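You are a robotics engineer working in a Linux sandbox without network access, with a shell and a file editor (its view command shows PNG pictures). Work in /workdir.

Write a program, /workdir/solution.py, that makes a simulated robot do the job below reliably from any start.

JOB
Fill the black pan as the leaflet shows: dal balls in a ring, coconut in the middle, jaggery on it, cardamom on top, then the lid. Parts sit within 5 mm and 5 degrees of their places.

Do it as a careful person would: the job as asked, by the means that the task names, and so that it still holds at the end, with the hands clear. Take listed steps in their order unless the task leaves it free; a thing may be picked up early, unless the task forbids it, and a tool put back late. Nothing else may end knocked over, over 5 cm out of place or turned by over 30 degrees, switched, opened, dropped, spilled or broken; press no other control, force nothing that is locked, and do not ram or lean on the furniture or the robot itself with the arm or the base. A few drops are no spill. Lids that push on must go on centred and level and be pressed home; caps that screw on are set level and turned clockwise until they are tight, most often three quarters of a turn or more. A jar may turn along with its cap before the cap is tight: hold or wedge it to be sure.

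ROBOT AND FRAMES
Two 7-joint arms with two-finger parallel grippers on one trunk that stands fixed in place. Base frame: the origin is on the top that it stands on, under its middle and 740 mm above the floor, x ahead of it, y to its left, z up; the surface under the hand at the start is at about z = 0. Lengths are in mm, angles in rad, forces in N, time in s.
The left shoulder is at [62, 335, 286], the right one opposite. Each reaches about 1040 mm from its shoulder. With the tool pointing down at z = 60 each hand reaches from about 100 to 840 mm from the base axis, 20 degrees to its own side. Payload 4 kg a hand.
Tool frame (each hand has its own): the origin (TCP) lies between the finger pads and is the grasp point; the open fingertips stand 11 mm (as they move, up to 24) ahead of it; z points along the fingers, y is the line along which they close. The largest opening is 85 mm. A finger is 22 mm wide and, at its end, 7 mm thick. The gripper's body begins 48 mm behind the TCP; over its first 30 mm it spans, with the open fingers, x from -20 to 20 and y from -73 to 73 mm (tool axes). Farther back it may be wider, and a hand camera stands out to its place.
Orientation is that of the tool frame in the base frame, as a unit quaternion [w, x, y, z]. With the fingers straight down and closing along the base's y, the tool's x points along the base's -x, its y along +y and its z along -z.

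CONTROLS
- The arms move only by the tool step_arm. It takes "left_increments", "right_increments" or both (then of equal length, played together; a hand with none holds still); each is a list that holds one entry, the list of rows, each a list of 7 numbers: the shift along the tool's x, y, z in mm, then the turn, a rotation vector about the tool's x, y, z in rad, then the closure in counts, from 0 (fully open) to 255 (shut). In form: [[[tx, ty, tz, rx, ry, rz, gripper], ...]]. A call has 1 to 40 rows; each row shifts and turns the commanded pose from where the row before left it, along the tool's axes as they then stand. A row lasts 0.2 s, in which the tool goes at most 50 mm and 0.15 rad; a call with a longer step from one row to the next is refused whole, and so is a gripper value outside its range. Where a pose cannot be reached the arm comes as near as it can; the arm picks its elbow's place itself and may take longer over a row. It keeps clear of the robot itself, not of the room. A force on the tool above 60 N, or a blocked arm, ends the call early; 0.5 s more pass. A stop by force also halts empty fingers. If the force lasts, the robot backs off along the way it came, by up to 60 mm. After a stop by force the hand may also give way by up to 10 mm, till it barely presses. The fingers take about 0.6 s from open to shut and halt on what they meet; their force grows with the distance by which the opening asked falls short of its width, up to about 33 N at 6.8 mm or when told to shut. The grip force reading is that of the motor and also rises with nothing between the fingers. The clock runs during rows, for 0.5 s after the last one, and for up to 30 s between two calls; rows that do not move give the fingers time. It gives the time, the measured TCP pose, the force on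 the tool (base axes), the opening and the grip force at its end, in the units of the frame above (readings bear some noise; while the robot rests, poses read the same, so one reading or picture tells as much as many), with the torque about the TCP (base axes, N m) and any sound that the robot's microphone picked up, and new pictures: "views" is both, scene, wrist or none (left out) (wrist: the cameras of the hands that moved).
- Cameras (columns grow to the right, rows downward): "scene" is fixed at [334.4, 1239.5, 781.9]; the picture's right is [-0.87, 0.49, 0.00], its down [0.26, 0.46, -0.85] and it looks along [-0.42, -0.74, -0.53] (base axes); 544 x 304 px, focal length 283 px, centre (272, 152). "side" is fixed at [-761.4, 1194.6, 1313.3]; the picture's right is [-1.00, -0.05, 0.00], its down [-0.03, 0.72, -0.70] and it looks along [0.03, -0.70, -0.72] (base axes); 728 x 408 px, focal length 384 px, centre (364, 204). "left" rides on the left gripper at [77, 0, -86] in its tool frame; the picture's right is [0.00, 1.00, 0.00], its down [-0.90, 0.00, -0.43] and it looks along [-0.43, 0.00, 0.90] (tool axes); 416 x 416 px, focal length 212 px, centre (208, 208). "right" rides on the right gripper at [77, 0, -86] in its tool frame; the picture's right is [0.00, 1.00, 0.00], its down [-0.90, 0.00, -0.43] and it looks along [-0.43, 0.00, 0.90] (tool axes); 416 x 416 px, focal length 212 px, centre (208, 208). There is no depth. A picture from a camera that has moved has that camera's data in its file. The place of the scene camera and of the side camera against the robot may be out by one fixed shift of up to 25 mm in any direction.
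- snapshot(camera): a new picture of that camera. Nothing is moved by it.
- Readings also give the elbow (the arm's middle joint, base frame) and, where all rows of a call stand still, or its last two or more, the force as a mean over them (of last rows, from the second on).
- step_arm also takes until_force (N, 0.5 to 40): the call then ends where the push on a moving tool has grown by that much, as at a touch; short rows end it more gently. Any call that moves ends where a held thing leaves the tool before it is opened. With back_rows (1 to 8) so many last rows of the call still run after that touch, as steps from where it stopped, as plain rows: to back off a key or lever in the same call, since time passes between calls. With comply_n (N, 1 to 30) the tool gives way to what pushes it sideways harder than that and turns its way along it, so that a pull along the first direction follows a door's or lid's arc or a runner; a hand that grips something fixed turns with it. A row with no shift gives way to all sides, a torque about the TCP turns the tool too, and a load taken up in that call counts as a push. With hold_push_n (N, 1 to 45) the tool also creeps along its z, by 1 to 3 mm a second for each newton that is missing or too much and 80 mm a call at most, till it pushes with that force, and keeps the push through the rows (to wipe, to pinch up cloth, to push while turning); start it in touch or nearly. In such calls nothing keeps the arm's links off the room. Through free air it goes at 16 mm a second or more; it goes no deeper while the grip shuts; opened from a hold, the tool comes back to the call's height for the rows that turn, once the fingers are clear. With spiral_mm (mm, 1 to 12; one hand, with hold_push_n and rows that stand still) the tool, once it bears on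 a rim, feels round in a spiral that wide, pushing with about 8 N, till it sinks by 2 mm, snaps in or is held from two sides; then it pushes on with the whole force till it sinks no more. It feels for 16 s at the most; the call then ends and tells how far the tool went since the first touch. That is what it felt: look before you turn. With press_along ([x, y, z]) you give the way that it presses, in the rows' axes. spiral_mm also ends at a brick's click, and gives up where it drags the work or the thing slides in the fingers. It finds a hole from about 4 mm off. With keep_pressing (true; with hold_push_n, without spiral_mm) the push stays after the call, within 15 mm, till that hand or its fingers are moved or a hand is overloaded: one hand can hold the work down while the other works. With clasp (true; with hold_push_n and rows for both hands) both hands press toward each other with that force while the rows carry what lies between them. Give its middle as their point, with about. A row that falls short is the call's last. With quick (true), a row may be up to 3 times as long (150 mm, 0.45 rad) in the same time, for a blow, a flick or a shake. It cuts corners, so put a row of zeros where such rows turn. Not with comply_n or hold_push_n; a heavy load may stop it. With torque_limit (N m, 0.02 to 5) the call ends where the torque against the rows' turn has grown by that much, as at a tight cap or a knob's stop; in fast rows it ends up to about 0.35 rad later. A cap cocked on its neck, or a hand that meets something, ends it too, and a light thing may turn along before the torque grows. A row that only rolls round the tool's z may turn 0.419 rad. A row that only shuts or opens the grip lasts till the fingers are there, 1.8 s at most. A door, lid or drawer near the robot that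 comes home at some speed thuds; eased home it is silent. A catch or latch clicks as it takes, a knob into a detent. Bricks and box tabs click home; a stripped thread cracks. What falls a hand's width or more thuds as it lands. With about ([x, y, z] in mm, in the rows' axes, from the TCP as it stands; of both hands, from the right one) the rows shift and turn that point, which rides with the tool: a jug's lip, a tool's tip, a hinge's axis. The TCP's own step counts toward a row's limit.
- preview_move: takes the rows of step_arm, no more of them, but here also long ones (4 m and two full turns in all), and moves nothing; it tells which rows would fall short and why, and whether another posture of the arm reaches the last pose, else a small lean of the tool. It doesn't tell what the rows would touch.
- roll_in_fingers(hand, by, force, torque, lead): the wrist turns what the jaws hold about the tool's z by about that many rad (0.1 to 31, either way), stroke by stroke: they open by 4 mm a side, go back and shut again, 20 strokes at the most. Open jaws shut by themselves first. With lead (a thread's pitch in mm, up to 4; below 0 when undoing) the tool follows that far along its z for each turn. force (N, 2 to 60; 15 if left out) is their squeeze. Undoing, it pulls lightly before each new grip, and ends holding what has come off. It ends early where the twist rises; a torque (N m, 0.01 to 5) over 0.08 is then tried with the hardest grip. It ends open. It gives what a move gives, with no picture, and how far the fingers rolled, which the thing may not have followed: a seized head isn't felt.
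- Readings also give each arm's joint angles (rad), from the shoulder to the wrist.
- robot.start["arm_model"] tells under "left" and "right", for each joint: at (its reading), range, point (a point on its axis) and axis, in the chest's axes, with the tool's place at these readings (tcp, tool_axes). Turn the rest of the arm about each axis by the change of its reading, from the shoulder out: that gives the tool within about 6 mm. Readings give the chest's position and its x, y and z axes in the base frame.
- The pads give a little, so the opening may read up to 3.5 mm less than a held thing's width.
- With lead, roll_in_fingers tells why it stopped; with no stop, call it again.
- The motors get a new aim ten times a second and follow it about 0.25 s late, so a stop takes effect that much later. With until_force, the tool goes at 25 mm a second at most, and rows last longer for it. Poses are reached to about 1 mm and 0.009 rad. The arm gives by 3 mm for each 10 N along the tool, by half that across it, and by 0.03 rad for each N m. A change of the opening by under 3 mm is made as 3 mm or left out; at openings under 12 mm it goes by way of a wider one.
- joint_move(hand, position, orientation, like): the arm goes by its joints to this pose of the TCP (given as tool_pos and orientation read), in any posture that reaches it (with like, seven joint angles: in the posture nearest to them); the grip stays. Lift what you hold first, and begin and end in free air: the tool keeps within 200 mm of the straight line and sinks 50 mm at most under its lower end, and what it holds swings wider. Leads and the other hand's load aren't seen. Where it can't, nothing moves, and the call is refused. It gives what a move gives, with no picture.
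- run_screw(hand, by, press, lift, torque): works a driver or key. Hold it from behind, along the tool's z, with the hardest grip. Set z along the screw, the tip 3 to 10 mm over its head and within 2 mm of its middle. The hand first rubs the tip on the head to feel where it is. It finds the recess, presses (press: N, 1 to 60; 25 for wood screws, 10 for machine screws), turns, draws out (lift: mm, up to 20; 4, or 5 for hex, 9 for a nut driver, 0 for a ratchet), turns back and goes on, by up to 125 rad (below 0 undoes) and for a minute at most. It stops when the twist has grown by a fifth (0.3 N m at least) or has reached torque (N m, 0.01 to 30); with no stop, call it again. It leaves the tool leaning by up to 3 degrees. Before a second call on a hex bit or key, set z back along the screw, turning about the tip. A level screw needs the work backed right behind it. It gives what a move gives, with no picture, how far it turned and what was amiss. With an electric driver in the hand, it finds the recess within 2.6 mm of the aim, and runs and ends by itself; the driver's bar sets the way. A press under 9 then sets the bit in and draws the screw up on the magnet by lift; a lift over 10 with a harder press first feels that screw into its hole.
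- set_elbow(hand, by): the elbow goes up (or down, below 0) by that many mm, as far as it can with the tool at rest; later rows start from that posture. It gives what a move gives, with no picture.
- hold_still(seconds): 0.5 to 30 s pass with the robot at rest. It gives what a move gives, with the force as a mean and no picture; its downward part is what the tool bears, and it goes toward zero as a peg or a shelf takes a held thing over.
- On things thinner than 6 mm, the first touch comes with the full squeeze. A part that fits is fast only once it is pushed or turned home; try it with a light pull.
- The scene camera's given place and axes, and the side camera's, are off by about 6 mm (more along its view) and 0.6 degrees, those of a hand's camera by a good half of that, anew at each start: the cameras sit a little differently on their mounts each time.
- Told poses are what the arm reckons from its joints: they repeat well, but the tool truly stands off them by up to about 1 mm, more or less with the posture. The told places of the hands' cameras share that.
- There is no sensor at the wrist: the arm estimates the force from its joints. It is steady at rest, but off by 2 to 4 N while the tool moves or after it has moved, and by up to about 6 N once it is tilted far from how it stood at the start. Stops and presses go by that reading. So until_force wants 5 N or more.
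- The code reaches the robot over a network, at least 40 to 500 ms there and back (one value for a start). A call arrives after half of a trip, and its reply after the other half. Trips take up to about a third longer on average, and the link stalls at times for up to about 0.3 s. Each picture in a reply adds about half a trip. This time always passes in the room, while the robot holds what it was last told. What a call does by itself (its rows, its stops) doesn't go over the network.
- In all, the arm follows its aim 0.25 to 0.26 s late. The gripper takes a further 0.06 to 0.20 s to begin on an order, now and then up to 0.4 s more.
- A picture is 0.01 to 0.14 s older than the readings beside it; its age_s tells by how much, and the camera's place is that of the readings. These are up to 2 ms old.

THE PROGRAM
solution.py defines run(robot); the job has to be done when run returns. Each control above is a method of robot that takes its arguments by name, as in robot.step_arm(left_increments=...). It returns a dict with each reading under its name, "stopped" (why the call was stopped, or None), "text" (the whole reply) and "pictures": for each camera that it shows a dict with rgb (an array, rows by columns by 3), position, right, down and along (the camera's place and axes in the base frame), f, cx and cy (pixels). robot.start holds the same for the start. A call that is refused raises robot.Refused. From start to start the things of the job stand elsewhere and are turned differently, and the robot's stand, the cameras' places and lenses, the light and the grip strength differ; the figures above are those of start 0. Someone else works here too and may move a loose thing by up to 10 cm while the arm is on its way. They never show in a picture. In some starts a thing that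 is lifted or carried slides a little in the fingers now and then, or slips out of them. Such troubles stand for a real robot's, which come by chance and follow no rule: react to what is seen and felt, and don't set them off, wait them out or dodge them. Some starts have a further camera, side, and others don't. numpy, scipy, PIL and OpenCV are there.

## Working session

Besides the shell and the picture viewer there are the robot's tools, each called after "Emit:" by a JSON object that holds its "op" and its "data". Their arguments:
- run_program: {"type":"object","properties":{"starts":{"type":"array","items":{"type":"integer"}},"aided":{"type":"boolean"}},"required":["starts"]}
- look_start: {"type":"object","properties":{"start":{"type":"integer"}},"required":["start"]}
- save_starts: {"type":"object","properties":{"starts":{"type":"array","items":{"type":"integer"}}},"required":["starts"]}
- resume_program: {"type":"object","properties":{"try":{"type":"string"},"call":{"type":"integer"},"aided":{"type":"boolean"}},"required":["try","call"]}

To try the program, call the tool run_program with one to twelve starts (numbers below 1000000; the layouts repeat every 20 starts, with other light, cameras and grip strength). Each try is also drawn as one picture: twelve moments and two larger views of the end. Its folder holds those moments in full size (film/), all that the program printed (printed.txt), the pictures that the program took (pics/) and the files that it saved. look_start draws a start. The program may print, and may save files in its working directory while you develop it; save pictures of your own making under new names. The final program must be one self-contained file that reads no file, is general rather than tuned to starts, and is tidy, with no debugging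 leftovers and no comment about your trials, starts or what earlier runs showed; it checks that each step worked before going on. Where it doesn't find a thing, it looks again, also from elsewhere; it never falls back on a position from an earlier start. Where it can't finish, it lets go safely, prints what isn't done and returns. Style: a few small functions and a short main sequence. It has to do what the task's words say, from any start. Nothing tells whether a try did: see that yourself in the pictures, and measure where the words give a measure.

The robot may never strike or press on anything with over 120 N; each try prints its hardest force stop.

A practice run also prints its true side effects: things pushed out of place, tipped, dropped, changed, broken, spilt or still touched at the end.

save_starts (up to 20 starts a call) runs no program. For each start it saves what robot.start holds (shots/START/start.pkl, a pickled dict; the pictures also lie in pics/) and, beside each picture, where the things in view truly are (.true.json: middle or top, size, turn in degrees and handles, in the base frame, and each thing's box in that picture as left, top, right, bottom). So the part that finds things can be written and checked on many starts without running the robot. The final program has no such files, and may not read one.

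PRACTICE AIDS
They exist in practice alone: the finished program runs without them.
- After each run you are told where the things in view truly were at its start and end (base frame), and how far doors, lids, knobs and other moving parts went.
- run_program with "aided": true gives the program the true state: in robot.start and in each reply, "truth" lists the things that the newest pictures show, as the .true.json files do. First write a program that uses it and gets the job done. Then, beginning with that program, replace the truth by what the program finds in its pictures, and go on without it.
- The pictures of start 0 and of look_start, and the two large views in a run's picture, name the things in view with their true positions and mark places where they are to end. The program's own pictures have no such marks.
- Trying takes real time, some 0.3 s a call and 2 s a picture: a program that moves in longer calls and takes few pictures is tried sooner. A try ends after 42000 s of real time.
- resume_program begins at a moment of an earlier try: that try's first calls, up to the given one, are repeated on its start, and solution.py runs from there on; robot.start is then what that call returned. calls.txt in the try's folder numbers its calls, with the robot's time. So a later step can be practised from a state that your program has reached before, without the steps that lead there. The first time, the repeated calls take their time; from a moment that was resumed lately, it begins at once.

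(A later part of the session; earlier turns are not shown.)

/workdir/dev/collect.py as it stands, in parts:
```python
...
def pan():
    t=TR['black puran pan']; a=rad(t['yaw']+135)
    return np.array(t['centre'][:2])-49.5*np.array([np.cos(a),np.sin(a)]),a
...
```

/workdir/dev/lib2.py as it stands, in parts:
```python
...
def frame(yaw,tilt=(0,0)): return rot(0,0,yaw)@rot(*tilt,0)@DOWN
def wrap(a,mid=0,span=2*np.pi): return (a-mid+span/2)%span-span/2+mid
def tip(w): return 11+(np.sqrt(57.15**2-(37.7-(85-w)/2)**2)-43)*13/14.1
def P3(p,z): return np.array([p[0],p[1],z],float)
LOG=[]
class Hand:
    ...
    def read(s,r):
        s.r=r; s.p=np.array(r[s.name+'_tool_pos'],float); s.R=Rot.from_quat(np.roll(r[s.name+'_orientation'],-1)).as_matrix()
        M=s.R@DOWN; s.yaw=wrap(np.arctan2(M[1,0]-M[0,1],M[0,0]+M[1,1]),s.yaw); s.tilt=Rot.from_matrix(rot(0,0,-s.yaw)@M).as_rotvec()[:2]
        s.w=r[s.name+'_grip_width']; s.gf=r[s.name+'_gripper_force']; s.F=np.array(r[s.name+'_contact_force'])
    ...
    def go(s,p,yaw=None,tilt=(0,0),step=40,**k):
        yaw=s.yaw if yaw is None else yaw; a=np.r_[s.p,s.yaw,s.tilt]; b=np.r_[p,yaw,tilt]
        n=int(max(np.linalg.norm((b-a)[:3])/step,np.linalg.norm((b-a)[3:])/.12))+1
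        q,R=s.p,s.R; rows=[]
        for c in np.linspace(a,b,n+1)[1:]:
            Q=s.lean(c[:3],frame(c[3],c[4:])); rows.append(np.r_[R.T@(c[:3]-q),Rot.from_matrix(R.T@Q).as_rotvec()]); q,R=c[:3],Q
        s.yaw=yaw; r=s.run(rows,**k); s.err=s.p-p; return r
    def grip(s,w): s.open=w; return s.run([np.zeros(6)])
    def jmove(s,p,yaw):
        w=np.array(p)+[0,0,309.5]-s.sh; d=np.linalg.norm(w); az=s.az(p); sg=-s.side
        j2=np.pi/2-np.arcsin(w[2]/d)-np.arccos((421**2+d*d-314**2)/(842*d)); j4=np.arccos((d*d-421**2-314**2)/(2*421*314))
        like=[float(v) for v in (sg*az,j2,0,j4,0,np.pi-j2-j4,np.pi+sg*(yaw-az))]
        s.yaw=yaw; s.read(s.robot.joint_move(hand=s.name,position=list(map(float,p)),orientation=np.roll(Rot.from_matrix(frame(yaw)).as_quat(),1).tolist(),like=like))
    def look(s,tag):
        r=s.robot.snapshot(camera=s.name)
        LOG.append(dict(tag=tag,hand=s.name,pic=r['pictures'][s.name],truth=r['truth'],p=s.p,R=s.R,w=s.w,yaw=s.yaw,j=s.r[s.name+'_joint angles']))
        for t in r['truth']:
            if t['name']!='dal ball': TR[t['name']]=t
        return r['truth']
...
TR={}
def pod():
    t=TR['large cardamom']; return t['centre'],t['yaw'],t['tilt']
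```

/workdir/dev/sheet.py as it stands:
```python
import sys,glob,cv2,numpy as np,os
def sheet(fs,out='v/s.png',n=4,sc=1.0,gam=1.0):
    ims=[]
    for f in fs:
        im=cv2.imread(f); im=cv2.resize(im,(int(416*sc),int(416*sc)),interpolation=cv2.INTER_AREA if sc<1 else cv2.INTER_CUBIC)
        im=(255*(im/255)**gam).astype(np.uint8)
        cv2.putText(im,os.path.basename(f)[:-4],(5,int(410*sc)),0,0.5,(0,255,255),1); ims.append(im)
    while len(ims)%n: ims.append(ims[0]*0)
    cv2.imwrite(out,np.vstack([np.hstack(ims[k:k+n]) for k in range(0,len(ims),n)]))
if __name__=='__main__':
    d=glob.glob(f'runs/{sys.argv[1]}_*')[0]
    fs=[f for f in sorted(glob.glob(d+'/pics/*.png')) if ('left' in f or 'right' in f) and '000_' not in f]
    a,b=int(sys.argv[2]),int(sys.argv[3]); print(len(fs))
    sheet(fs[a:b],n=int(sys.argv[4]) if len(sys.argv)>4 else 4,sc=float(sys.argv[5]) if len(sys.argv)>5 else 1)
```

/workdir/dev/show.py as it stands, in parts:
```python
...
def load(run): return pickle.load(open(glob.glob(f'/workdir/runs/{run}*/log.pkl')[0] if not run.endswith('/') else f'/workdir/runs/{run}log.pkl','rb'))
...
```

View /workdir/v/s.png

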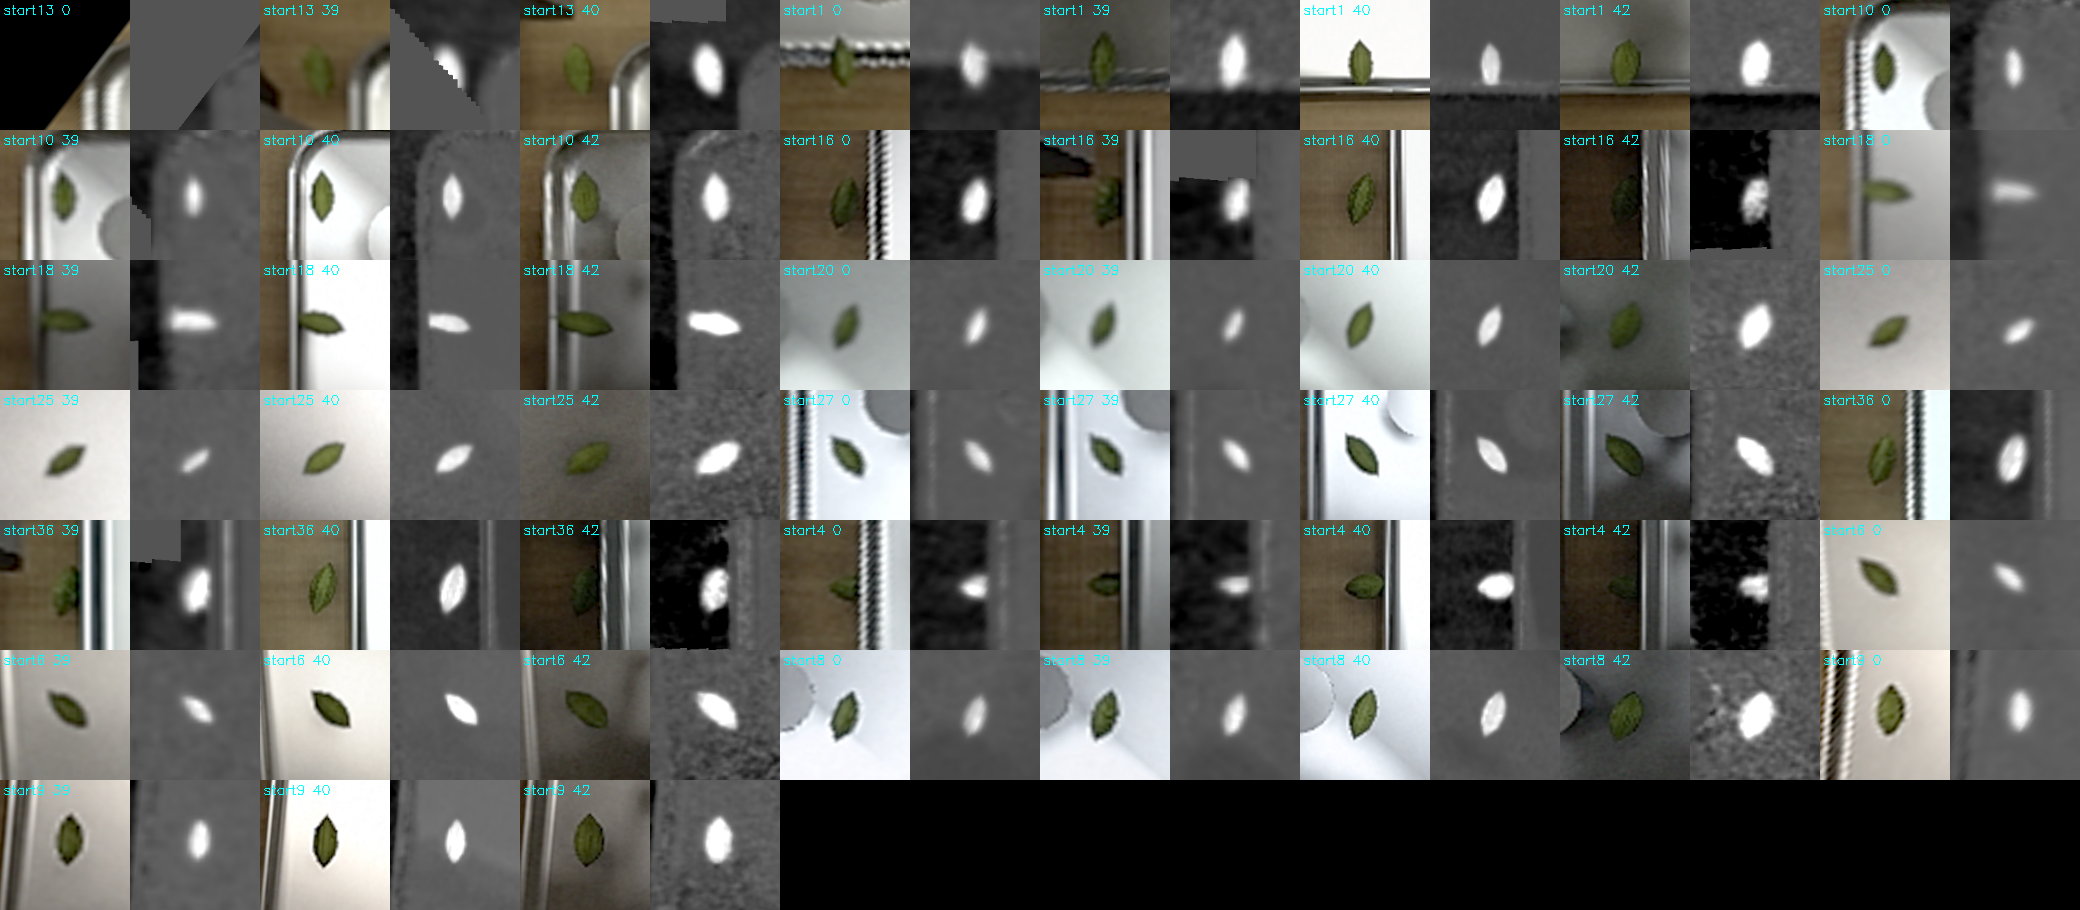

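```bash
cd /workdir; cat > dev/t10.py <<'E'
import json,glob,numpy as np
np.set_printoptions(precision=0,suppress=True,linewidth=200)
for s in range(20):
    T={}
    for k in(s,s+20):
      for f in glob.glob(f'shots/{k}/pics/*.true.json'):
        for t in json.load(open(f))['things']: T.setdefault(t['name'],t)
    tr=T['ingredient tray']; a=np.radians(tr['yaw']+90); R=np.array([[np.cos(a),-np.sin(a)],[np.sin(a),np.cos(a)]])
    rel=lambda p:(np.array(p[:2])-tr['centre'][:2])@R
    b=T.get('washing basket'); p=T.get('large cardamom'); pan=T['black puran pan']; pa=np.radians(pan['yaw']+135); pc=np.array(pan['centre'][:2])-49.5*np.array([np.cos(pa),np.sin(pa)])
    print(s,'tray',tr['centre'][:2],tr['yaw']+90,'pan',rel(pc),'basket',b and (rel(b['centre'])+[0,115],b['yaw']-tr['yaw'],b['size']),'pod',p and (rel(p['centre']),p['centre'],p['yaw']-tr['yaw'],p['tilt']),[n for n in T if n not in('ingredient tray','washing basket','large cardamom','black puran pan','dal ball','coconut cake','jaggery block','glass lid','puran leaflet','orange t-shirt')])
E
python3 dev/t10.py; ls runs/009_start2/pics runs/011_start14/pics | head -80; cat runs/011_start14/printed.txt | head -40
```

```text
0 tray [346.0, -261.0] -2.0 pan [ 12. 294.] basket (array([  33., -188.]), -88.0, [300.0, 230.0, 80.0]) pod (array([-74., -74.]), [269.0, -332.0, 8.0], 159.0, 0) []
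1 tray [358.0, -160.0] 0.0 pan [ 12. 300.] basket (array([  10., -190.]), -90.0, [300.0, 230.0, 80.0]) pod (array([117., -88.]), [475.0, -248.0, 16.0], 188.0, 0) []
2 tray [358.0, -260.0] 0.0 pan [  8. 290.] basket (array([  10., -190.]), -90.0, [300.0, 230.0, 80.0]) pod (array([ -24., -121.]), [334.0, -381.0, 8.0], 231.0, 0) []
3 tray [356.0, -262.0] 0.0 pan [ 11. 295.] basket (array([  12., -188.]), -90.0, [300.0, 230.0, 80.0]) pod (array([ -38., -131.]), [318.0, -393.0, 8.0], -18.0, 0) []
4 tray [300.0, -215.0] 0.0 pan [ 23. 293.] basket (array([  18., -185.]), -90.0, [300.0, 230.0, 80.0]) pod (array([  24., -157.]), [324.0, -372.0, 9.0], 92.0, 49) []
5 tray [356.0, -271.0] 4.0 pan [ 38. 314.] basket (array([  -9., -179.]), -94.0, [300.0, 230.0, 80.0]) pod (array([-73., -37.]), [286.0, -313.0, 8.0], -58.0, 0) []
6 tray [349.0, -262.0] 4.0 pan [ 41. 310.] basket (array([  -2., -189.]), -94.0, [300.0, 230.0, 80.0]) pod (array([ -25., -122.]), [333.0, -385.0, 8.0], 223.0, 0) []
7 tray [358.0, -260.0] 0.0 pan [ 11. 324.] basket (array([  10., -190.]), -90.0, [300.0, 230.0, 80.0]) pod (array([ -54., -129.]), [304.0, -389.0, 8.0], 217.0, 0) []
8 tray [359.0, -223.0] -1.0 pan [ 10. 307.] basket (array([  14., -177.]), -89.0, [300.0, 230.0, 80.0]) pod (array([-70., -81.]), [288.0, -303.0, 8.0], -19.0, 0) []
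9 tray [349.0, -318.0] -5.0 pan [ -8. 327.] basket (array([  45., -179.]), -85.0, [300.0, 230.0, 80.0]) pod (array([  19., -127.]), [357.0, -446.0, 8.0], 181.0, 0) []
10 tray [358.0, -210.0] 0.0 pan [ 18. 299.] basket (array([  10., -190.]), -90.0, [300.0, 230.0, 80.0]) pod (array([ -91., -137.]), [267.0, -347.0, 8.0], 0.0, 114) []
11 tray [299.0, -206.0] 6.0 pan [ 54. 320.] basket (array([ -13., -194.]), -96.0, [300.0, 230.0, 80.0]) pod (array([  88., -126.]), [400.0, -322.0, 8.0], 178.0, 0) []
12 tray [297.0, -204.0] 5.0 pan [ 55. 318.] basket None pod (array([   5., -127.]), [313.0, -330.0, 8.0], 95.0, 0) []
13 tray [358.0, -360.0] 0.0 pan [ 14. 319.] basket (array([  10., -190.]), 270.0, [300.0, 230.0, 80.0]) pod (array([-109., -165.]), [249.0, -525.0, 4.0], 190.0, 180) []
14 tray [358.0, -260.0] 0.0 pan [ 17. 290.] basket (array([  10., -190.]), -90.0, [300.0, 230.0, 80.0]) pod (array([ -23., -162.]), [335.0, -422.0, 4.0], 202.0, 114) []
15 tray [358.0, -260.0] 0.0 pan [ 10. 316.] basket (array([  10., -190.]), -90.0, [300.0, 230.0, 80.0]) pod (array([ -17., -125.]), [341.0, -385.0, 8.0], 173.0, 0) []
16 tray [308.0, -160.0] 0.0 pan [ -6. 329.] basket (array([  10., -190.]), -90.0, [300.0, 230.0, 80.0]) pod (array([ -57., -161.]), [251.0, -321.0, 4.0], 163.0, 114) []
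17 tray [358.0, -210.0] 0.0 pan [  7. 300.] basket (array([  10., -190.]), -90.0, [300.0, 230.0, 80.0]) pod (array([-85., -40.]), [273.0, -250.0, 8.0], -10.0, 0) []
18 tray [358.0, -260.0] 0.0 pan [ 16. 299.] basket (array([  10., -190.]), -90.0, [300.0, 230.0, 80.0]) pod (array([  56., -137.]), [414.0, -397.0, 9.0], 254.0, 22) []
19 tray [357.0, -252.0] 2.0 pan [ 22. 301.] basket (array([   0., -198.]), -92.0, [300.0, 230.0, 80.0]) pod (array([  91., -125.]), [452.0, -374.0, 8.0], -88.0, 0) []
runs/009_start2/pics:
000_left.json
000_left.png
000_right.json
000_right.png
000_scene.json
000_scene.png
000_side.json
000_side.png
005_right.json
005_right.png
013_right.json
013_right.png
014_right.json
014_right.png

runs/011_start14/pics:
000_left.json
000_left.png
000_right.json
000_right.png
000_scene.json
000_scene.png
000_side.json
000_side.png
007_right.json
007_right.png
009_right.json
009_right.png
019_right.json
019_right.png
025_right.json
025_right.png
026_right.json
026_right.png
028_right.json
028_right.png
029_right.json
029_right.png
031_right.json
031_right.png
032_right.json
032_right.png
034_right.json
034_right.png
038_right.json
038_right.png
043_left.json
043_left.png
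049_right.json
049_right.png
057_right.json
057_right.png
059_right.json
059_right.png
060_right.json
060_right.png
061_right.json
061_right.png
063_right.json
063_right.png
065_right.json
065_right.png
066_right.json
066_right.png
071_right.json
071_right.png
076_left.json
076_left.png
082_right.json
082_right.png
091_right.json
091_right.png
092_right.json
092_right.png
093_right.json
093_right.png
095_right.json
095_right.png
096_right.json
jmove left [-0.22  0.12  0.    1.93  0.    1.09  1.79] [-0.258, 0.115, -0.045, 1.934, 0.009, 1.093, 1.778] [379.3 400.2 249.5] 6.2
jmove right [0.09 0.19 0.   1.96 0.   1.   1.48] [0.051, 0.185, -0.033, 1.958, 0.002, 0.998, 1.485] [ 400.2 -299.9  219.9] 12.5
([335.0, -422.0, 4.0], 112.0, 114, [-2.0, 9.0])
[ 335.6 -422.9   24.2] ([335.0, -422.0, 4.0], 112.0, 114, [-2.0, 9.0])
24 23.6 0.0
21 20.8 0.0
18 17.6 0.1
15 14.8 0.0
12 11.6 0.1
9 8.8 0.1
6 8.0 4.7
8.0 5.0 ([336.0, -420.0, 106.0], -80.0, 90, [101.0, 110.0])
state ([379.0, 32.0, 9.0], -180.0, 114, [3.0, 14.0])
REACH ['right hand out of reach, approached as far as the arm can: row 14 (row 14: joint 7 at its end (1 is at the shoulder); short by 1.0 mm and 0.122 rad)'] [1.557, 1.597, 1.881, 1.705, -1.555, 1.88, -3.065]
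REACH ['right hand out of reach, approached as far as the arm can: row 1 (row 1: joint 7 at its end (1 is at the shoulder); short by 1.0 mm and 0.122 rad)'] [1.557, 1.595, 1.88, 1.705, -1.555, 1.88, -3.063]
REACH ['right hand out of reach, approached as far as the arm can: row 14 (row 14: joint 7 at its end (1 is at the shoulder); short by 0.0 mm and 0.07 rad)'] [1.559, 1.571, 1.84, 1.749, -1.522, 1.833, -3.061]
REACH ['right hand out of reach, approached as far as the arm can: row 1 (row 1: joint 7 at its end (1 is at the shoulder); short by 1.0 mm and 0.122 rad)'] [1.56, 1.569, 1.84, 1.749, -1.522, 1.831, -3.06]
 grip 7.6 0.0 ([379.0, 32.0, 9.0], -180.0, 114, [3.0, 14.0])
REACH ['right hand out of reach, approached as far as the arm can: row 1 (row 1: joint 7 at its end (1 is at the shoulder); short by 9.0 mm and 0.122 rad)'] [1.56, 1.569, 1.84, 1.749, -1.522, 1.831, -3.06]
REACH ['right hand out of reach, approached as far as the arm can: row 1 (row 1: joint 7 at its end (1 is at the shoulder); short by 17.0 mm and 0.122 rad)'] [1.546, 1.6, 1.881, 1.747, -1.552, 1.885, -3.056]
REACH ['left hand out of reach, approached as far as the arm can: row 9 (row 9: the arm would meet the other arm; short by 20.0 mm and 0.052 rad)'] [-0.145, 0.356, -0.288, 2.098, -0.946, 0.862, 2.154]
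REACH ['left hand out of reach, approached as far as the arm can: row 1 (row 1: the arm would meet the other arm; short by 39.0 mm and 0.035 rad)'] [-0.147, 0.356, -0.288, 2.1, -0.949, 0.86, 2.157]
 put ([379.0, 32.0, 9.0], -180.0, 114, [3.0, 14.0])
REACH ['right hand out of reach, approached as far as the arm can: row 2 (row 2: joint 7 at its end (1 is at the shoulder); short by 1.0 mm and 0.122 rad)'] [1.559, 1.571, 1.826, 1.745, -1.518, 1.826, -3.06]
REACH ['right hand out of reach, approached as far as the arm can: row 1 (row 1: joint 7 at its end (1 is at the shoulder); short by 0.0 mm and 0.122 rad)'] [1.557, 1.569, 1.826, 1.745, -1.518, 1.826, -3.058]
REACH ['right hand out of reach, approached as far as the arm can: row 1 (row 1: joint 7 at its end (1 is at the shoulder); short by 1.0 mm and 0.122 rad)'] [1.557, 1.569, 1.826, 1.745, -1.518, 1.826, -3.058]
 touch [377.6  30.8  42.5] [-0.4  1.4 -0.3]
REACH ['right hand out of reach, approached as far as the arm can: row 1 (row 1: joint 7 at its end (1 is at the shoulder); short by 1.0 mm and 0.122 rad)'] [1.557, 1.569, 1.826, 1.745, -1.518, 1.826, -3.058]
 rolled [377.6  30.8  42.5] [-0.5  1.4 -0.4]
REACH ['right hand out of reach, approached as far as the arm can: row 1 (row 1: joint 7 at its end (1 is at the shoulder); short by 2.0 mm and 0.122 rad)'] [1.557, 1.569, 1.826, 1.745, -1.518, 1.826, -3.058]
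state ([379.0, 32.0, 9.0], -180.0, 114, [3.0, 14.0])
REACH ['right hand out of reach, approached as far as the arm can: row 2 (row 2: joint 7 at its end (1 is at the shoulder); short by 3.0 mm and 0.122 rad)'] [1.456, 1.592, 1.937, 1.658, -1.559, 1.939, -3.061]
REACH ['right hand out of reach, approached as far as the arm can: row 1 (row 1: joint 7 at its end (1 is at the shoulder); short by 3.0 mm and 0.122 rad)'] [1.456, 1.59, 1.936, 1.656, -1.559, 1.939, -3.061]
 grip 9.2 5.3 ([379.0, 32.0, 9.0], 180.0, 111, [3.0, 15.0])
 put ([374.0, 32.0, 9.0], -90.0, 114, [3.0, 14.0])
STOP stopped in row 7 (right hand): the force on the tool changed by as much as was asked; the 
 touch [373.5  28.1  37.8] [-1.4  0.4  1.2]
 rolled [373.8  43.7  37.8] [-1.2 -0.4  3.9]
state ([374.0, 43.0, 9.0], -90.0, 114, [3.0, 14.0])
REACH ['right hand out of reach, approached as far as the arm can: row 2 (row 2: joint 7 at its end (1 is at the shoulder); short by 0.0 mm and 0.122 rad)'] [1.583, 1.525, 1.792, 1.724, -1.487, 1.78, -3.058]
```

```bash
cd /workdir; ls runs/00[5-9]*/pics/*left.png runs/01[01]*/pics/*left.png | grep -v 000_; head -c 2500 runs/010_start2/printed.txt; echo; sed -n '/^def main/,$p' runs/010_start2/solution.py | head -70
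```

```text
runs/005_start0/pics/101_left.png
runs/005_start0/pics/102_left.png
runs/005_start0/pics/103_left.png
runs/005_start0/pics/106_left.png
runs/007_start2/pics/019_left.png
runs/007_start2/pics/021_left.png
runs/007_start2/pics/023_left.png
runs/007_start2/pics/025_left.png
runs/007_start2/pics/027_left.png
runs/007_start2/pics/029_left.png
runs/007_start2/pics/031_left.png
runs/007_start2/pics/033_left.png
runs/011_start14/pics/043_left.png
runs/011_start14/pics/076_left.png
runs/011_start14/pics/107_left.png
runs/011_start14/pics/135_left.png
runs/011_start14/pics/163_left.png
runs/011_start14/pics/190_left.png
runs/011_start14/pics/217_left.png
jmove right [0.09 0.19 0.   1.96 0.   1.   1.48] [0.08, 0.183, -0.005, 1.962, 0.0, 0.997, 1.487] [ 399.6 -300.   219.4] 10.3
grip 8.4 17.2 ([333.0, -380.0, 8.0], 141.0, 0, [4.0, 13.0]) 8.4 roll 11 -> ([366.0, 59.0, 9.0], -90.0, 0, [5.0, 14.0])
grip 8.8 4.2 ([366.0, 58.0, 9.0], -90.0, 0, [5.0, 14.0]) 8.8 roll 20 -> ([366.0, 59.0, 9.0], -90.0, 0, [5.0, 14.0])
grip 8.8 3.9 ([366.0, 59.0, 9.0], -90.0, 0, [5.0, 14.0]) 8.8 roll 29 -> ([367.0, 58.0, 9.0], -91.0, 0, [5.0, 14.0])
grip 8.8 5.0 ([367.0, 58.0, 9.0], -91.0, 0, [5.0, 14.0]) 8.8 roll 34 -> ([366.0, 58.0, 9.0], -90.0, 0, [5.0, 14.0])
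grip 8.8 4.3 ([366.0, 58.0, 9.0], -90.0, 0, [5.0, 14.0]) 8.8 roll 40 -> ([366.0, 58.0, 9.0], -90.0, 0, [5.0, 14.0])
grip 8.8 3.9 ([366.0, 57.0, 9.0], -90.0, 0, [5.0, 14.0]) 8.8 roll 46 -> ([366.0, 58.0, 9.0], -90.0, 0, [5.0, 14.0])
grip 8.8 4.0 ([366.0, 58.0, 9.0], -90.0, 0, [5.0, 14.0]) 8.8 roll 11 -> ([367.0, 59.0, 9.0], -89.0, 0, [5.0, 14.0])
grip 8.8 4.0 ([367.0, 59.0, 9.0], -89.0, 0, [5.0, 14.0]) 8.8 roll 20 -> ([367.0, 59.0, 9.0], -89.0, 0, [5.0, 14.0])
grip 8.8 4.2 ([367.0, 59.0, 9.0], -89.0, 0, [5.0, 14.0]) 8.8 roll 29 -> ([369.0, 58.0, 9.0], -90.0, 0, [5.0, 14.0])
grip 8.8 5.1 ([369.0, 58.0, 9.0], -90.0, 0, [5.0, 14.0]) 8.8 roll 34 -> ([367.0, 58.0, 9.0], -89.0, 0, [5.0, 14.0])
grip 8.8 3.8 ([367.0, 58.0, 9.0], -89.0, 0, [5.0, 14.0]) 8.8 roll 40 -> ([366.0, 57.0, 9.0], -90.0, 0, [5.0, 14.0])
grip 8.8 4.5 ([366.0, 57.0, 9.0], -90.0, 0, [5.0, 14.0]) 8.8 roll 46 -> ([367.0, 58.0, 9.0], -90.0, 0, [5.0, 14.0])
grip 8.8 4.7 ([367.0, 57.0, 9.0], -90.0, 0, [5.0, 14.0]) 8.8 roll 11 -> ([367.0, 58.0, 9.0], -90.0, 0, [5.0, 14.0])
grip 8.8 3.9 ([367.0, 58.0, 9.0], -90.0, 0, [5.0, 14.0]) 8.8 roll 20 -> ([367.0, 58.0, 9.0], -90.0, 0, [5.0, 14.0])
grip 8.8 4.5 ([367.0, 58.0, 9.0], -90.0, 0, [5.0, 14.0]) 8.8 roll 29 -> ([367.0, 58.0, 9.0], -90.0, 0, [5.0, 14.0])
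grip 8.8 3.8 ([367.0, 58.0, 9.0], -90.0, 0, [5.0, 14.0]) 8.8 roll 34 -> ([366.0, 57.0, 9.0], -92.0, 0, [5.0, 14.0])
grip 8.4 3.5 ([366.0, 57.0, 9.0], -92.0, 0, [5.0, 14.0]) 8.4 roll 40 -> ([366.0, 63.0, 9.0], -90.0, 0, [5.0, 14.0])
grip 8.8 5.6 ([366.0, 63.0, 9.0], -90.0, 0, [5.0, 14.0]) 8.8 roll 46 -> ([366.0, 58.0, 9.0], -90.0, 0, [5.0, 14.0])
grip 8.8 4.6 ([366.0, 59.0, 9.0], -90.0, 0, [5.0, 14.0]) 8.8 roll 11 -> ([367.0, 59.0, 9.0], -90.0, 0, [5.0, 14.0])
grip 8.8 4.8 ([367.0, 59.0, 9.0], -90.0, 0, [5.0, 14.0]) 8.8 roll 20 -> ([367.0, 58.0, 9.0], -89.0, 0, [5.0, 14.0])
grip 8.8 3.9 ([367.0, 58.0, 9.0], -89.0, 0, [5.0, 14
```

```bash
cd /workdir; python3 - <<'E'
import sys; sys.path.insert(0,'dev')
from sheet import *
sheet(sorted(glob.glob('runs/007_start2/pics/0[1-3]?_left.png')),n=4,gam=.6)
E
cat runs/007_start2/printed.txt | cut -c1-200 | head -30; tail -40 runs/007_start2/solution.py
```

```text
([334.0, -381.0, 8.0], 141.0, 0, [4.0, 13.0])
[ 333.4 -381.5   29.6]
8.4 16.4 ([333.0, -380.0, 8.0], 141.0, 0, [4.0, 13.0])
8.4 16.3 ([333.0, -379.0, 99.0], 141.0, 0, [94.0, 103.0])
every row is in reach
every row is in reach
STOP stopped in row 12 (right hand): the arm was blocked (upper arm on something outside); the commanded pose is now the measured one
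[[ 0.02 -1.   -0.01]
 [-0.35 -0.01  0.94]
 [-0.94 -0.02 -0.35]]
[-0.6  0.8 -0.2] [-0.2 -2.3 -0.8] ([428.0, 61.0, 328.0], 0.0, 90, [318.0, 339.0])
[ 0.5 -0.4 -0.3] [0.1 1.7 0.3] ([429.0, 61.0, 328.0], 0.0, 90, [318.0, 339.0])
[ 0.6 -0.4  1. ] [-0.4  0.4 -0.3] ([429.0, 61.0, 329.0], 0.0, 90, [319.0, 340.0])
[-0.3  0.2 -0.1] [-0.2 -0.6  0.1] ([428.0, 61.0, 328.0], 0.0, 90, [318.0, 339.0])
[-0.2  0.2 -0.1] [ 0.2 -0.1 -0.2] ([428.0, 61.0, 328.0], 0.0, 90, [318.0, 339.0])
[-0.1 -0.1 -0.1] [0.1 0.  0.5] ([428.0, 61.0, 328.0], 0.0, 90, [318.0, 339.0])
[ 0.1        -0.37878012  0.28836685] [-0.5 -0.2 -0.2] ([429.0, 61.0, 329.0], 0.0, 113, [318.0, 341.0])
STOP stopped in row 2 (right hand): the arm was blocked (upper arm on something outside); the commanded pose is now the measured one
[ 0.         -4.16586581  9.44712182] [-0.6  0.   0.1] ([428.0, 62.0, 333.0], 0.0, 114, [322.0, 345.0])
def tip(w): return 11+(np.sqrt(57.15**2-(37.7-(85-w)/2)**2)-43)*13/14.1
def cnt(w): return int(round(np.clip((85.3-w)/85.3*255,0,255)))
def azim(p,n='right'): return np.degrees(np.arctan2(p[1]-SH[n][1],p[0]-SH[n][0]))
def card(r): 
    t=[t for t in r['truth'] if 'card' in t['name']]
    return (t[0]['centre'],t[0]['yaw'],t[0]['tilt'],t[0]['foot_top_z']) if t else None
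def run(robot):
    L=Arm(robot,'left'); A=Arm(robot,'right')
    TT=robot.start['truth']
    T={t['name']:t for t in TT}
    L.go([430,250,330],ori(90))
    t=T['large cardamom']; c=np.array(t['centre'])
    R=ori(t['yaw']-90-180)
    A.g=cnt(20)
    r=A.go([c[0],c[1],120],R,views='wrist'); print(card(r))
    A.go([c[0],c[1],60],R)
    A.go([c[0],c[1],29.2],R,step=10); print(A.p)
    r=A.grip(cnt(7),views='wrist'); print(A.w,A.gf,card(r))
    r=A.go([c[0],c[1],120],R,step=20,views='wrist'); print(A.w,A.gf,card(r))
    R0=ori(-90)
    A.go([430,-150,250],R0)
    P=np.array([430,60,330.])
    pics=[]
    def show(Rr,d,off=(0,0,0)):
        Lr=ori(90)
        r=A.go(P-Rr[:,2]*20,Rr)
        cp=P+[0,0,d]+np.array(off)
        r=L.go(cp-Lr@[77,0,-86],Lr,views='both'); print(A.p-(P-Rr[:,2]*20),L.p-(cp-Lr@[77,0,-86]),card(r))
        pics.append((r['pictures']['left'],A.p,A.R,card(r)))
    Rh=np.c_[[0,0,-1],[-1,0,0],[0,1,0]]
    A.go([430,-100,330],Rx(0.8)@ori(90-360+180) if 0 else R0)
    print(robot.preview_move(right_increments=[A.rows([([430,-100,330],Rh)],1000,10)])['text'])
    Rh2=np.c_[[0,0,1],[1,0,0],[0,1,0]]
    print(robot.preview_move(right_increments=[A.rows([([430,-100,330],Rh2)],1000,10)])['text'])
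    A.go([430,-100,330],ori(-180)); A.go([430,-100,330],ori(-265)); 
    A.go([430,-100,330],Rx(np.pi/2)@ori(-270)); print(A.R.round(2))
    Rh=A.R.round(0)
    show(Rh,70); show(Rh,50); show(Rh,40); show(Rh,40,(0,-8,0)); show(Rh,40,(0,15,0));show(Rh,40,(0,28,0))
    show(Rx(0.4)@Rh,40,(0,15,0)); show(Rx(0.8)@Rh,40,(0,15,0))
    pickle.dump(pics,open('held.pkl','wb'))
```

View /workdir/v/s.png

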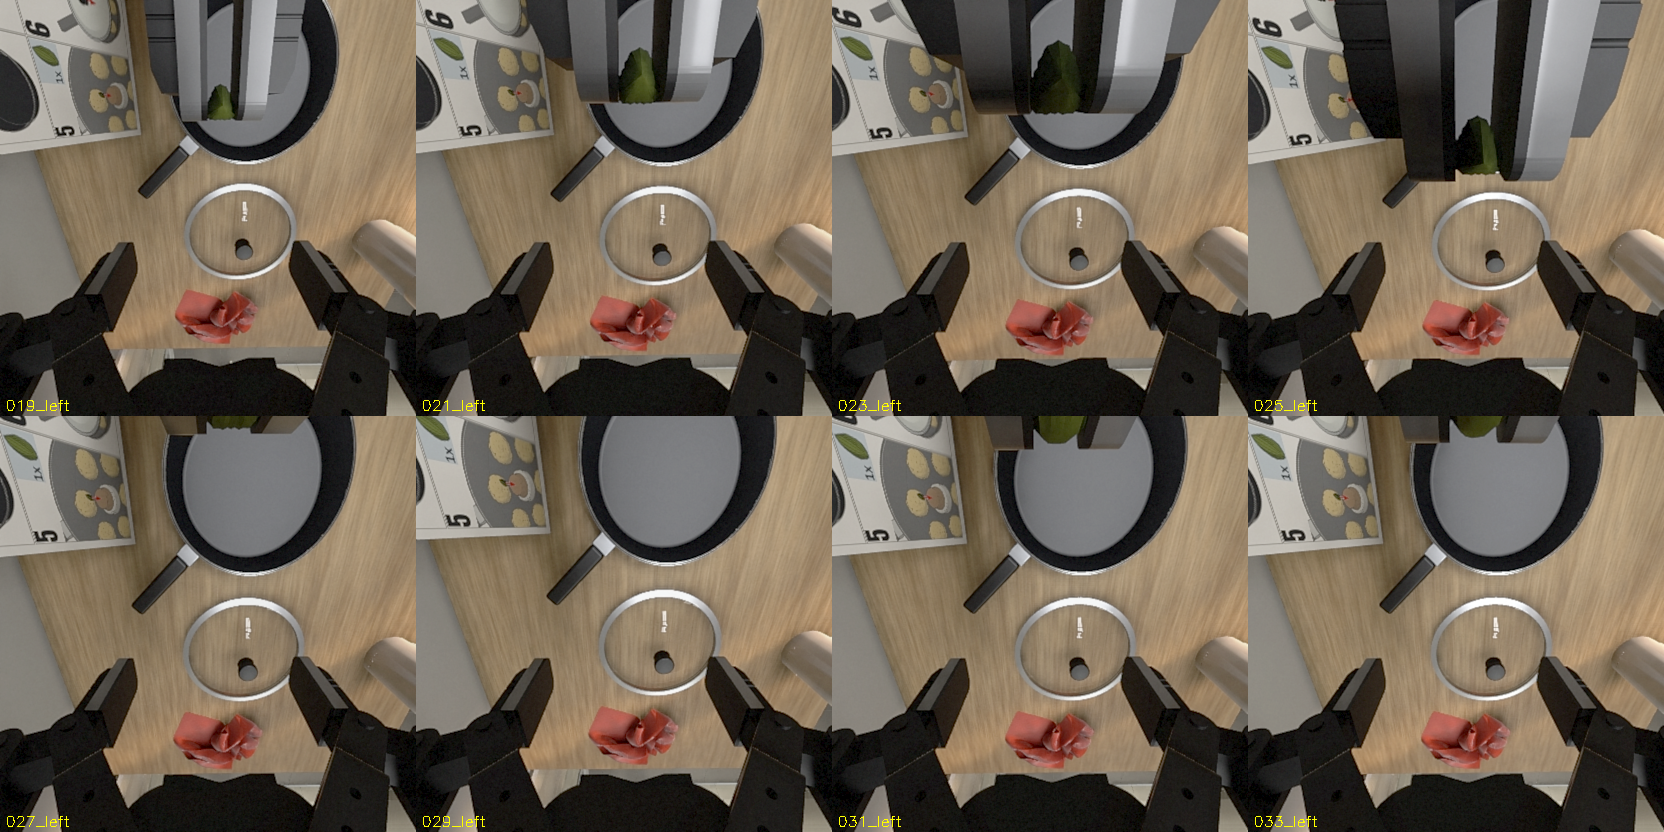

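```bash
cd /workdir; cp dev/lib2.py solution.py; cat >> solution.py <<'E'
def run(robot):
    try: main(robot)
    finally: pickle.dump(LOG,open('log.pkl','wb'))
def unit(a): return np.array([np.cos(a),np.sin(a)])
def main(robot):
    L,A=Hand(robot,'left'),Hand(robot,'right')
    for H in (L,A): H.go(P3(H.p,340),0)
    L.go([430,450,340],0); L.jmove([430,450,340],rad(90))
    A.go([450,-260,340],0); A.jmove([450,-260,340],rad(-60))
    A.go([350,-330,280],rad(-90)); A.look('survey'); A.go([400,0,280],rad(-90)); A.look('survey')
    t=TR['black puran pan']; pc=np.array(t['centre'][:2])-49.5*unit(rad(t['yaw']+135))
    tr=TR['ingredient tray']; c=np.array(pod()[0]); print(pod())
    y=-163+tr['centre'][1] if c[1]-tr['centre'][1]<-150 else c[1]+5
    yaw=rad(-90); A.open=28; A.go([c[0],y,130],yaw); A.go([c[0],y,c[2]-4+24.5],yaw,step=5,until_force=6)
    for w in range(25,5,-3):
        A.grip(w)
        if A.gf>2: break
    print('fetch',A.w,A.gf); A.go(P3(A.p,130),yaw,step=15); A.go(P3(pc,130),yaw); A.go(P3(pc,30.5),yaw,step=10); A.grip(A.w+6); A.go(P3(pc,70),yaw); A.look('pod')
    rng=np.random.default_rng(int(c[0]))
    for k in range(26):
        c,py,tl=pod(); c=np.array(c)
        if np.hypot(*(c[:2]-pc))>70: print('lost',c); break
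        yaw=wrap(rad(py+90),rad(-110),np.pi); A.open=17
        A.go(P3(c,50),yaw); A.go(P3(c,5+tip(9)+.7),yaw,step=6); A.grip(5); w=A.w; f=A.gf; A.go(P3(c,60),yaw,step=15); A.look('held'); ht=pod()[2]
        a=rad(rng.choice([-1,1])*(rng.choice([40,46,52,58]) if tl else rng.choice([52,58,64,70])))
        yaw=rad(180-360); yaw=rad(-180) 
        q=P3(pc+[0,0],5+1.5+12*abs(np.sin(a))+.5)
        R=frame(yaw,(a,0)); d=tip(9)-3.7
        up=q+[0,0,45]
        A.go(P3(pc,70),yaw); A.go(up+[0,0,25]-R[:,2]*d,yaw,(a,0)); A.go(q+[0,0,25]-R[:,2]*d,yaw,(a,0),step=6,until_force=6) if abs(a)>2 else None
        A.go(q-R[:,2]*d,yaw,(a,0),step=6,until_force=6); e=A.err
        A.grip(14); A.run([np.zeros(6)]); A.go(A.p+[0,0,60],yaw,(a,0),step=15); A.go(P3(pc,80),yaw); A.look('pod')
        print(tl,'w',w,f,'held',ht,'a',round(np.degrees(a)),'->',pod()[2],pod()[1],(np.array(pod()[0][:2])-pc).round(),e.round(1))
E
python3 - <<'E'
s=open('/workdir/solution.py').read()
# station on the bare table in front of the tray and pan
s=s.replace("pc=np.array(t['centre'][:2])-49.5*unit(rad(t['yaw']+135))","pc=np.array(t['centre'][:2])-49.5*unit(rad(t['yaw']+135)); pc=pc+[0,0]")
open('/workdir/solution.py','w').write(s)
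E
python3 - <<'E'
import numpy as np
# clearance of the tilted hand over the pan rim (r 115, 44 above the floor)
for a in (40,46,52,58,64,70):
    t=np.radians(a); h=np.arange(0,260.); Y=np.minimum(4.3+np.interp(h,[0,12,37,50,88],[7,8,20,31,50]),73)
    y=h*np.sin(t)+Y*np.cos(t); z=h*np.cos(t)-Y*np.sin(t)+1.5+12*np.sin(t)-3.7*np.cos(t)
    print(a,'lowest',z.min().round(1),'height at 115',np.interp(115,y,z).round(),'at 150',np.interp(150,y,z).round(),'at 180',np.interp(180,y,z).round())
E
```

```text
40 lowest -0.9 height at 115 59.0 at 150 101.0 at 180 136.0
46 lowest -0.6 height at 115 43.0 at 150 77.0 at 180 106.0
52 lowest -0.2 height at 115 30.0 at 150 57.0 at 180 80.0
58 lowest 0.1 height at 115 18.0 at 150 39.0 at 180 58.0
64 lowest 0.4 height at 115 6.0 at 150 23.0 at 180 38.0
70 lowest -9.4 height at 115 -4.0 at 150 8.0 at 180 19.0
```

```bash
cd /workdir; python3 - <<'E'
s=open('/workdir/solution.py').read()
s=s.replace("rng.choice([52,58,64,70])","rng.choice([52,58,58])")
s=s.replace("""        q=P3(pc+[0,0],5+1.5+12*abs(np.sin(a))+.5)
        R=frame(yaw,(a,0)); d=tip(9)-3.7
""","""        R=frame(yaw,(a,0)); d=tip(9)-3.7; st=pc+58*R[:2,2]/np.hypot(*R[:2,2])
        q=P3(st,5+3.2+12*abs(np.sin(a)))
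""").replace("(np.array(pod()[0][:2])-pc).round()","(np.array(pod()[0][:2])-st).round()").replace("-pc))>70","-pc))>84")
s=s.replace("; A.go(q+[0,0,25]-R[:,2]*d,yaw,(a,0),step=6,until_force=6) if abs(a)>2 else None","").replace("A.go(P3(pc,70),yaw); A.go(up","A.go(P3(pc,90),yaw); A.go(up").replace("A.go(q-R[:,2]*d,yaw,(a,0),step=6,until_force=6)","A.go(q-R[:,2]*d+[0,0,12],yaw,(a,0),step=15); A.go(q-R[:,2]*d,yaw,(a,0),step=4,until_force=8)").replace("range(26)","range(16)")
open('/workdir/solution.py','w').write(s)
E
```

```text
(no output)
```

Emit:
{"op": "run_program", "data": {"starts": [14,13], "aided": true}}

```text
start 14: the program ran to its end; ended at 367 s after 249 calls; force stops 0; side effects: none; picture: runs/021_start14/film.png
truly, at the start (base frame, mm): black puran pan middle [410.0, 65.0, 25.0], turned -90.0 degrees; dal ball middle [283.0, -160.0, 21.0], turned 90.0 degrees; dal ball middle [283.0, -235.0, 21.0], turned 140.0 degrees; dal ball middle [358.0, -160.0, 21.0], turned -170.0 degrees; dal ball middle [358.0, -235.0, 21.0], turned -120.0 degrees; dal ball middle [433.0, -160.0, 21.0], turned -70.0 degrees; dal ball middle [433.0, -235.0, 21.0], turned -20.0 degrees; coconut cake middle [423.0, -335.0, 14.0], turned 90.0 degrees; jaggery block middle [336.0, -312.0, 15.0], turned 90.0 degrees; large cardamom middle [335.0, -422.0, 4.0], turned 112.0 degrees; glass lid middle [365.0, 320.0, 34.0], turned -90.0 degrees; ingredient tray middle [358.0, -260.0, 9.0], turned -90.0 degrees; puran leaflet middle [651.0, -99.0, 133.0], turned -90.0 degrees; orange t-shirt middle [378.0, -568.0, 36.0], its own corners (two of the hem, then the upper outer ends) [[373.0, -489.0, 5.0], [381.0, -561.0, 5.0], [279.0, -617.0, 5.0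], [454.0, -513.0, 5.0]], the middle of its top edge [355.0, -652.0, 9.0], 21% lying open; washing basket middle [368.0, -565.0, 40.0], turned -180.0 degrees
truly, at the end (base frame, mm): black puran pan middle [410.0, 65.0, 25.0], turned -90.0 degrees; dal ball middle [283.0, -160.0, 21.0], turned 90.0 degrees; dal ball middle [283.0, -235.0, 21.0], turned 140.0 degrees; dal ball middle [358.0, -160.0, 21.0], turned -170.0 degrees; dal ball middle [358.0, -235.0, 21.0], turned -120.0 degrees; dal ball middle [433.0, -160.0, 21.0], turned -70.0 degrees; dal ball middle [433.0, -235.0, 21.0], turned -20.0 degrees; coconut cake middle [423.0, -335.0, 14.0], turned 90.0 degrees; jaggery block middle [336.0, -312.0, 15.0], turned 90.0 degrees; large cardamom middle [374.0, -30.0, 9.0], turned -90.0 degrees; glass lid middle [365.0, 320.0, 34.0], turned -90.0 degrees; puran leaflet middle [651.0, -99.0, 133.0], turned -90.0 degrees; ingredient tray middle [358.0, -260.0, 9.0], turned -90.0 degrees; red napkin middle [393.0, 579.0, 15.0], its own corners [[360.0, 550.0, 1.0], [303.0, 609.0, 7.0], [362.0, 640.0, 3.0], [485.0, 483.0, 1.0]], 33% lying open
([335.0, -422.0, 4.0], 112.0, 114)
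STOP stopped in row 1 (right hand): the held thing left the tool; the commanded pose is now the measured one
fetch 8.4 2.9
114 w 8.4 8.8 held 16 a -46 -> 0 -90.0 [0. 4.] [ 0.3 -0.2  0.2]
0 w 8.4 18.8 held 1 a -58 -> 0 -90.0 [0. 3.] [ 0.5  0.2 -0.4]
0 w 8.4 19.5 held 0 a 52 -> 0 -90.0 [-1. -3.] [-0.1 -0.1 -0.6]
0 w 8.4 17.8 held 0 a 58 -> 0 -90.0 [-1. -3.] [-0.1  0.1 -0.2]
0 w 8.4 19.4 held 0 a 58 -> 0 -90.0 [ 2. -3.] [0.7 0.1 0.9]
0 w 8.4 19.8 held 0 a -52 -> 0 -90.0 [0. 2.] [ 0.3 -0.9  0.2]
0 w 8.0 19.3 held 7 a -52 -> 0 -82.0 [ 0. 10.] [0.5 0.2 0.4]
0 w 8.4 17.3 held 0 a 58 -> 0 -90.0 [-1. -4.] [ 0.1 -0.5  0.6]
0 w 8.4 19.0 held 1 a 52 -> 0 -89.0 [-1. -3.] [-0.3 -0.2  0.3]
0 w 8.4 19.6 held 0 a 58 -> 0 -90.0 [ 0. -3.] [0.5 0.2 0.1]
0 w 8.4 12.8 held 0 a 58 -> 0 -90.0 [ 0. -4.] [-0.1 -0.5  0.5]
0 w 8.4 18.3 held 0 a 58 -> 0 -90.0 [ 0. -4.] [-0.1  0.  -0.3]
0 w 8.4 19.8 held 2 a 58 -> 0 -89.0 [-1. -4.] [-0.3  0.4  0.9]
0 w 8.4 19.4 held 1 a -58 -> 0 -90.0 [-1.  4.] [ 0.7 -0.   0.5]
0 w 8.4 20.1 held 1 a -58 -> 0 -90.0 [0. 3.] [-0.2 -0.1  0.8]
0 w 8.4 19.2 held 1 a 52 -> 0 -90.0 [-1. -2.] [-0.3  0.7  0. ]

start 13: the program ran to its end; ended at 388 s after 245 calls; force stops 0; side effects: none; picture: runs/021_start13/film.png
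truly, at the start (base frame, mm): black puran pan middle [408.0, -7.0, 25.0], turned -92.0 degrees; dal ball middle [283.0, -260.0, 21.0], turned 90.0 degrees; dal ball middle [283.0, -335.0, 21.0], turned 140.0 degrees; dal ball middle [358.0, -260.0, 21.0], turned -170.0 degrees; dal ball middle [358.0, -335.0, 21.0], turned -120.0 degrees; dal ball middle [433.0, -260.0, 21.0], turned -70.0 degrees; dal ball middle [433.0, -335.0, 21.0], turned -20.0 degrees; coconut cake middle [423.0, -435.0, 14.0], turned 90.0 degrees; jaggery block middle [336.0, -412.0, 15.0], turned 90.0 degrees; large cardamom middle [249.0, -525.0, 4.0], turned 100.0 degrees; glass lid middle [373.0, 250.0, 34.0], turned -92.0 degrees; puran leaflet middle [641.0, -181.0, 133.0], turned -92.0 degrees; ingredient tray middle [358.0, -360.0, 9.0], turned -90.0 degrees; orange t-shirt middle [377.0, -668.0, 36.0], its own corners (two of the hem, then the upper outer ends) [[373.0, -589.0, 5.0], [381.0, -661.0, 5.0], [279.0, -717.0, 5.0], [454.0, -613.0, 5.0]], the middle of its top edge [355.0, -752.0, 9.0], 21% lying open; washing basket middle [368.0, -665.0, 40.0], turned 180.0 degrees
truly, at the end (base frame, mm): black puran pan middle [408.0, -7.0, 25.0], turned -92.0 degrees; dal ball middle [283.0, -260.0, 21.0], turned 90.0 degrees; dal ball middle [283.0, -335.0, 21.0], turned 140.0 degrees; dal ball middle [358.0, -260.0, 21.0], turned -170.0 degrees; dal ball middle [358.0, -335.0, 21.0], turned -120.0 degrees; dal ball middle [433.0, -260.0, 21.0], turned -70.0 degrees; dal ball middle [433.0, -335.0, 21.0], turned -20.0 degrees; coconut cake middle [423.0, -435.0, 14.0], turned 90.0 degrees; jaggery block middle [336.0, -412.0, 15.0], turned 90.0 degrees; large cardamom middle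 [371.0, 20.0, 9.0], turned -90.0 degrees; glass lid middle [373.0, 250.0, 34.0], turned -92.0 degrees; puran leaflet middle [641.0, -181.0, 133.0], turned -92.0 degrees; red napkin middle [393.0, 479.0, 15.0], its own corners [[360.0, 449.0, 1.0], [303.0, 509.0, 7.0], [362.0, 540.0, 3.0], [485.0, 383.0, 1.0]], 33% lying open; ingredient tray middle [358.0, -360.0, 9.0], turned -90.0 degrees
([249.0, -525.0, 4.0], 100.0, 180)
fetch 20.5 3.0
180 w 8.5 18.2 held 180 a 58 -> 114 82.0 [ 0. -6.] [-0.1  0.1 -0.6]
114 w 9.2 11.0 held 112 a 58 -> 114 90.0 [ 1. -2.] [ 0.   0.3 -0.3]
114 w 8.0 17.7 held 88 a 58 -> 0 -90.0 [ 0. -9.] [-0.2  0.2  0. ]
0 w 8.5 8.8 held 1 a 52 -> 0 -90.0 [ 0. -1.] [-0.6  0.2  0.2]
0 w 8.5 16.8 held 1 a -58 -> 0 -90.0 [1. 2.] [ 1.  -1.1  0.9]
STOP stopped in row 6 (right hand): the held thing left the tool; the commanded pose is now the measured one
0 w 8.5 18.2 held 1 a -58 -> 0 -90.0 [  0. -30.] [-0.7  0.3 -0.3]
0 w 8.5 17.4 held 1 a -52 -> 0 -90.0 [0. 2.] [ 0.3 -0.2  0.4]
0 w 8.5 8.0 held 1 a 58 -> 0 -90.0 [ 0. -3.] [-0.1  0.  -0.7]
0 w 8.5 9.5 held 0 a 52 -> 0 -90.0 [ 1. -2.] [-0.1  0.3  0.1]
0 w 8.5 17.8 held 0 a 58 -> 0 -90.0 [-1. -3.] [-0.6 -0.3  0.1]
0 w 8.5 15.4 held 1 a 58 -> 0 -90.0 [ 0. -5.] [ 0.3 -0.6 -0.9]
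0 w 8.5 18.2 held 3 a 58 -> 0 -90.0 [-1. -5.] [ 0.  -0.3 -0.4]
0 w 8.5 7.9 held 0 a -52 -> 0 -91.0 [0. 2.] [ 0.  -0.1  0. ]
0 w 8.5 16.0 held 0 a -58 -> 0 -90.0 [0. 3.] [-0.2  0.3  0.5]
0 w 8.5 18.3 held 1 a 58 -> 0 -90.0 [-1. -2.] [ 0.   0.3 -0.2]
0 w 8.5 17.9 held 1 a -58 -> 0 -90.0 [-1.  3.] [-0.4 -0.3  0.3]
```

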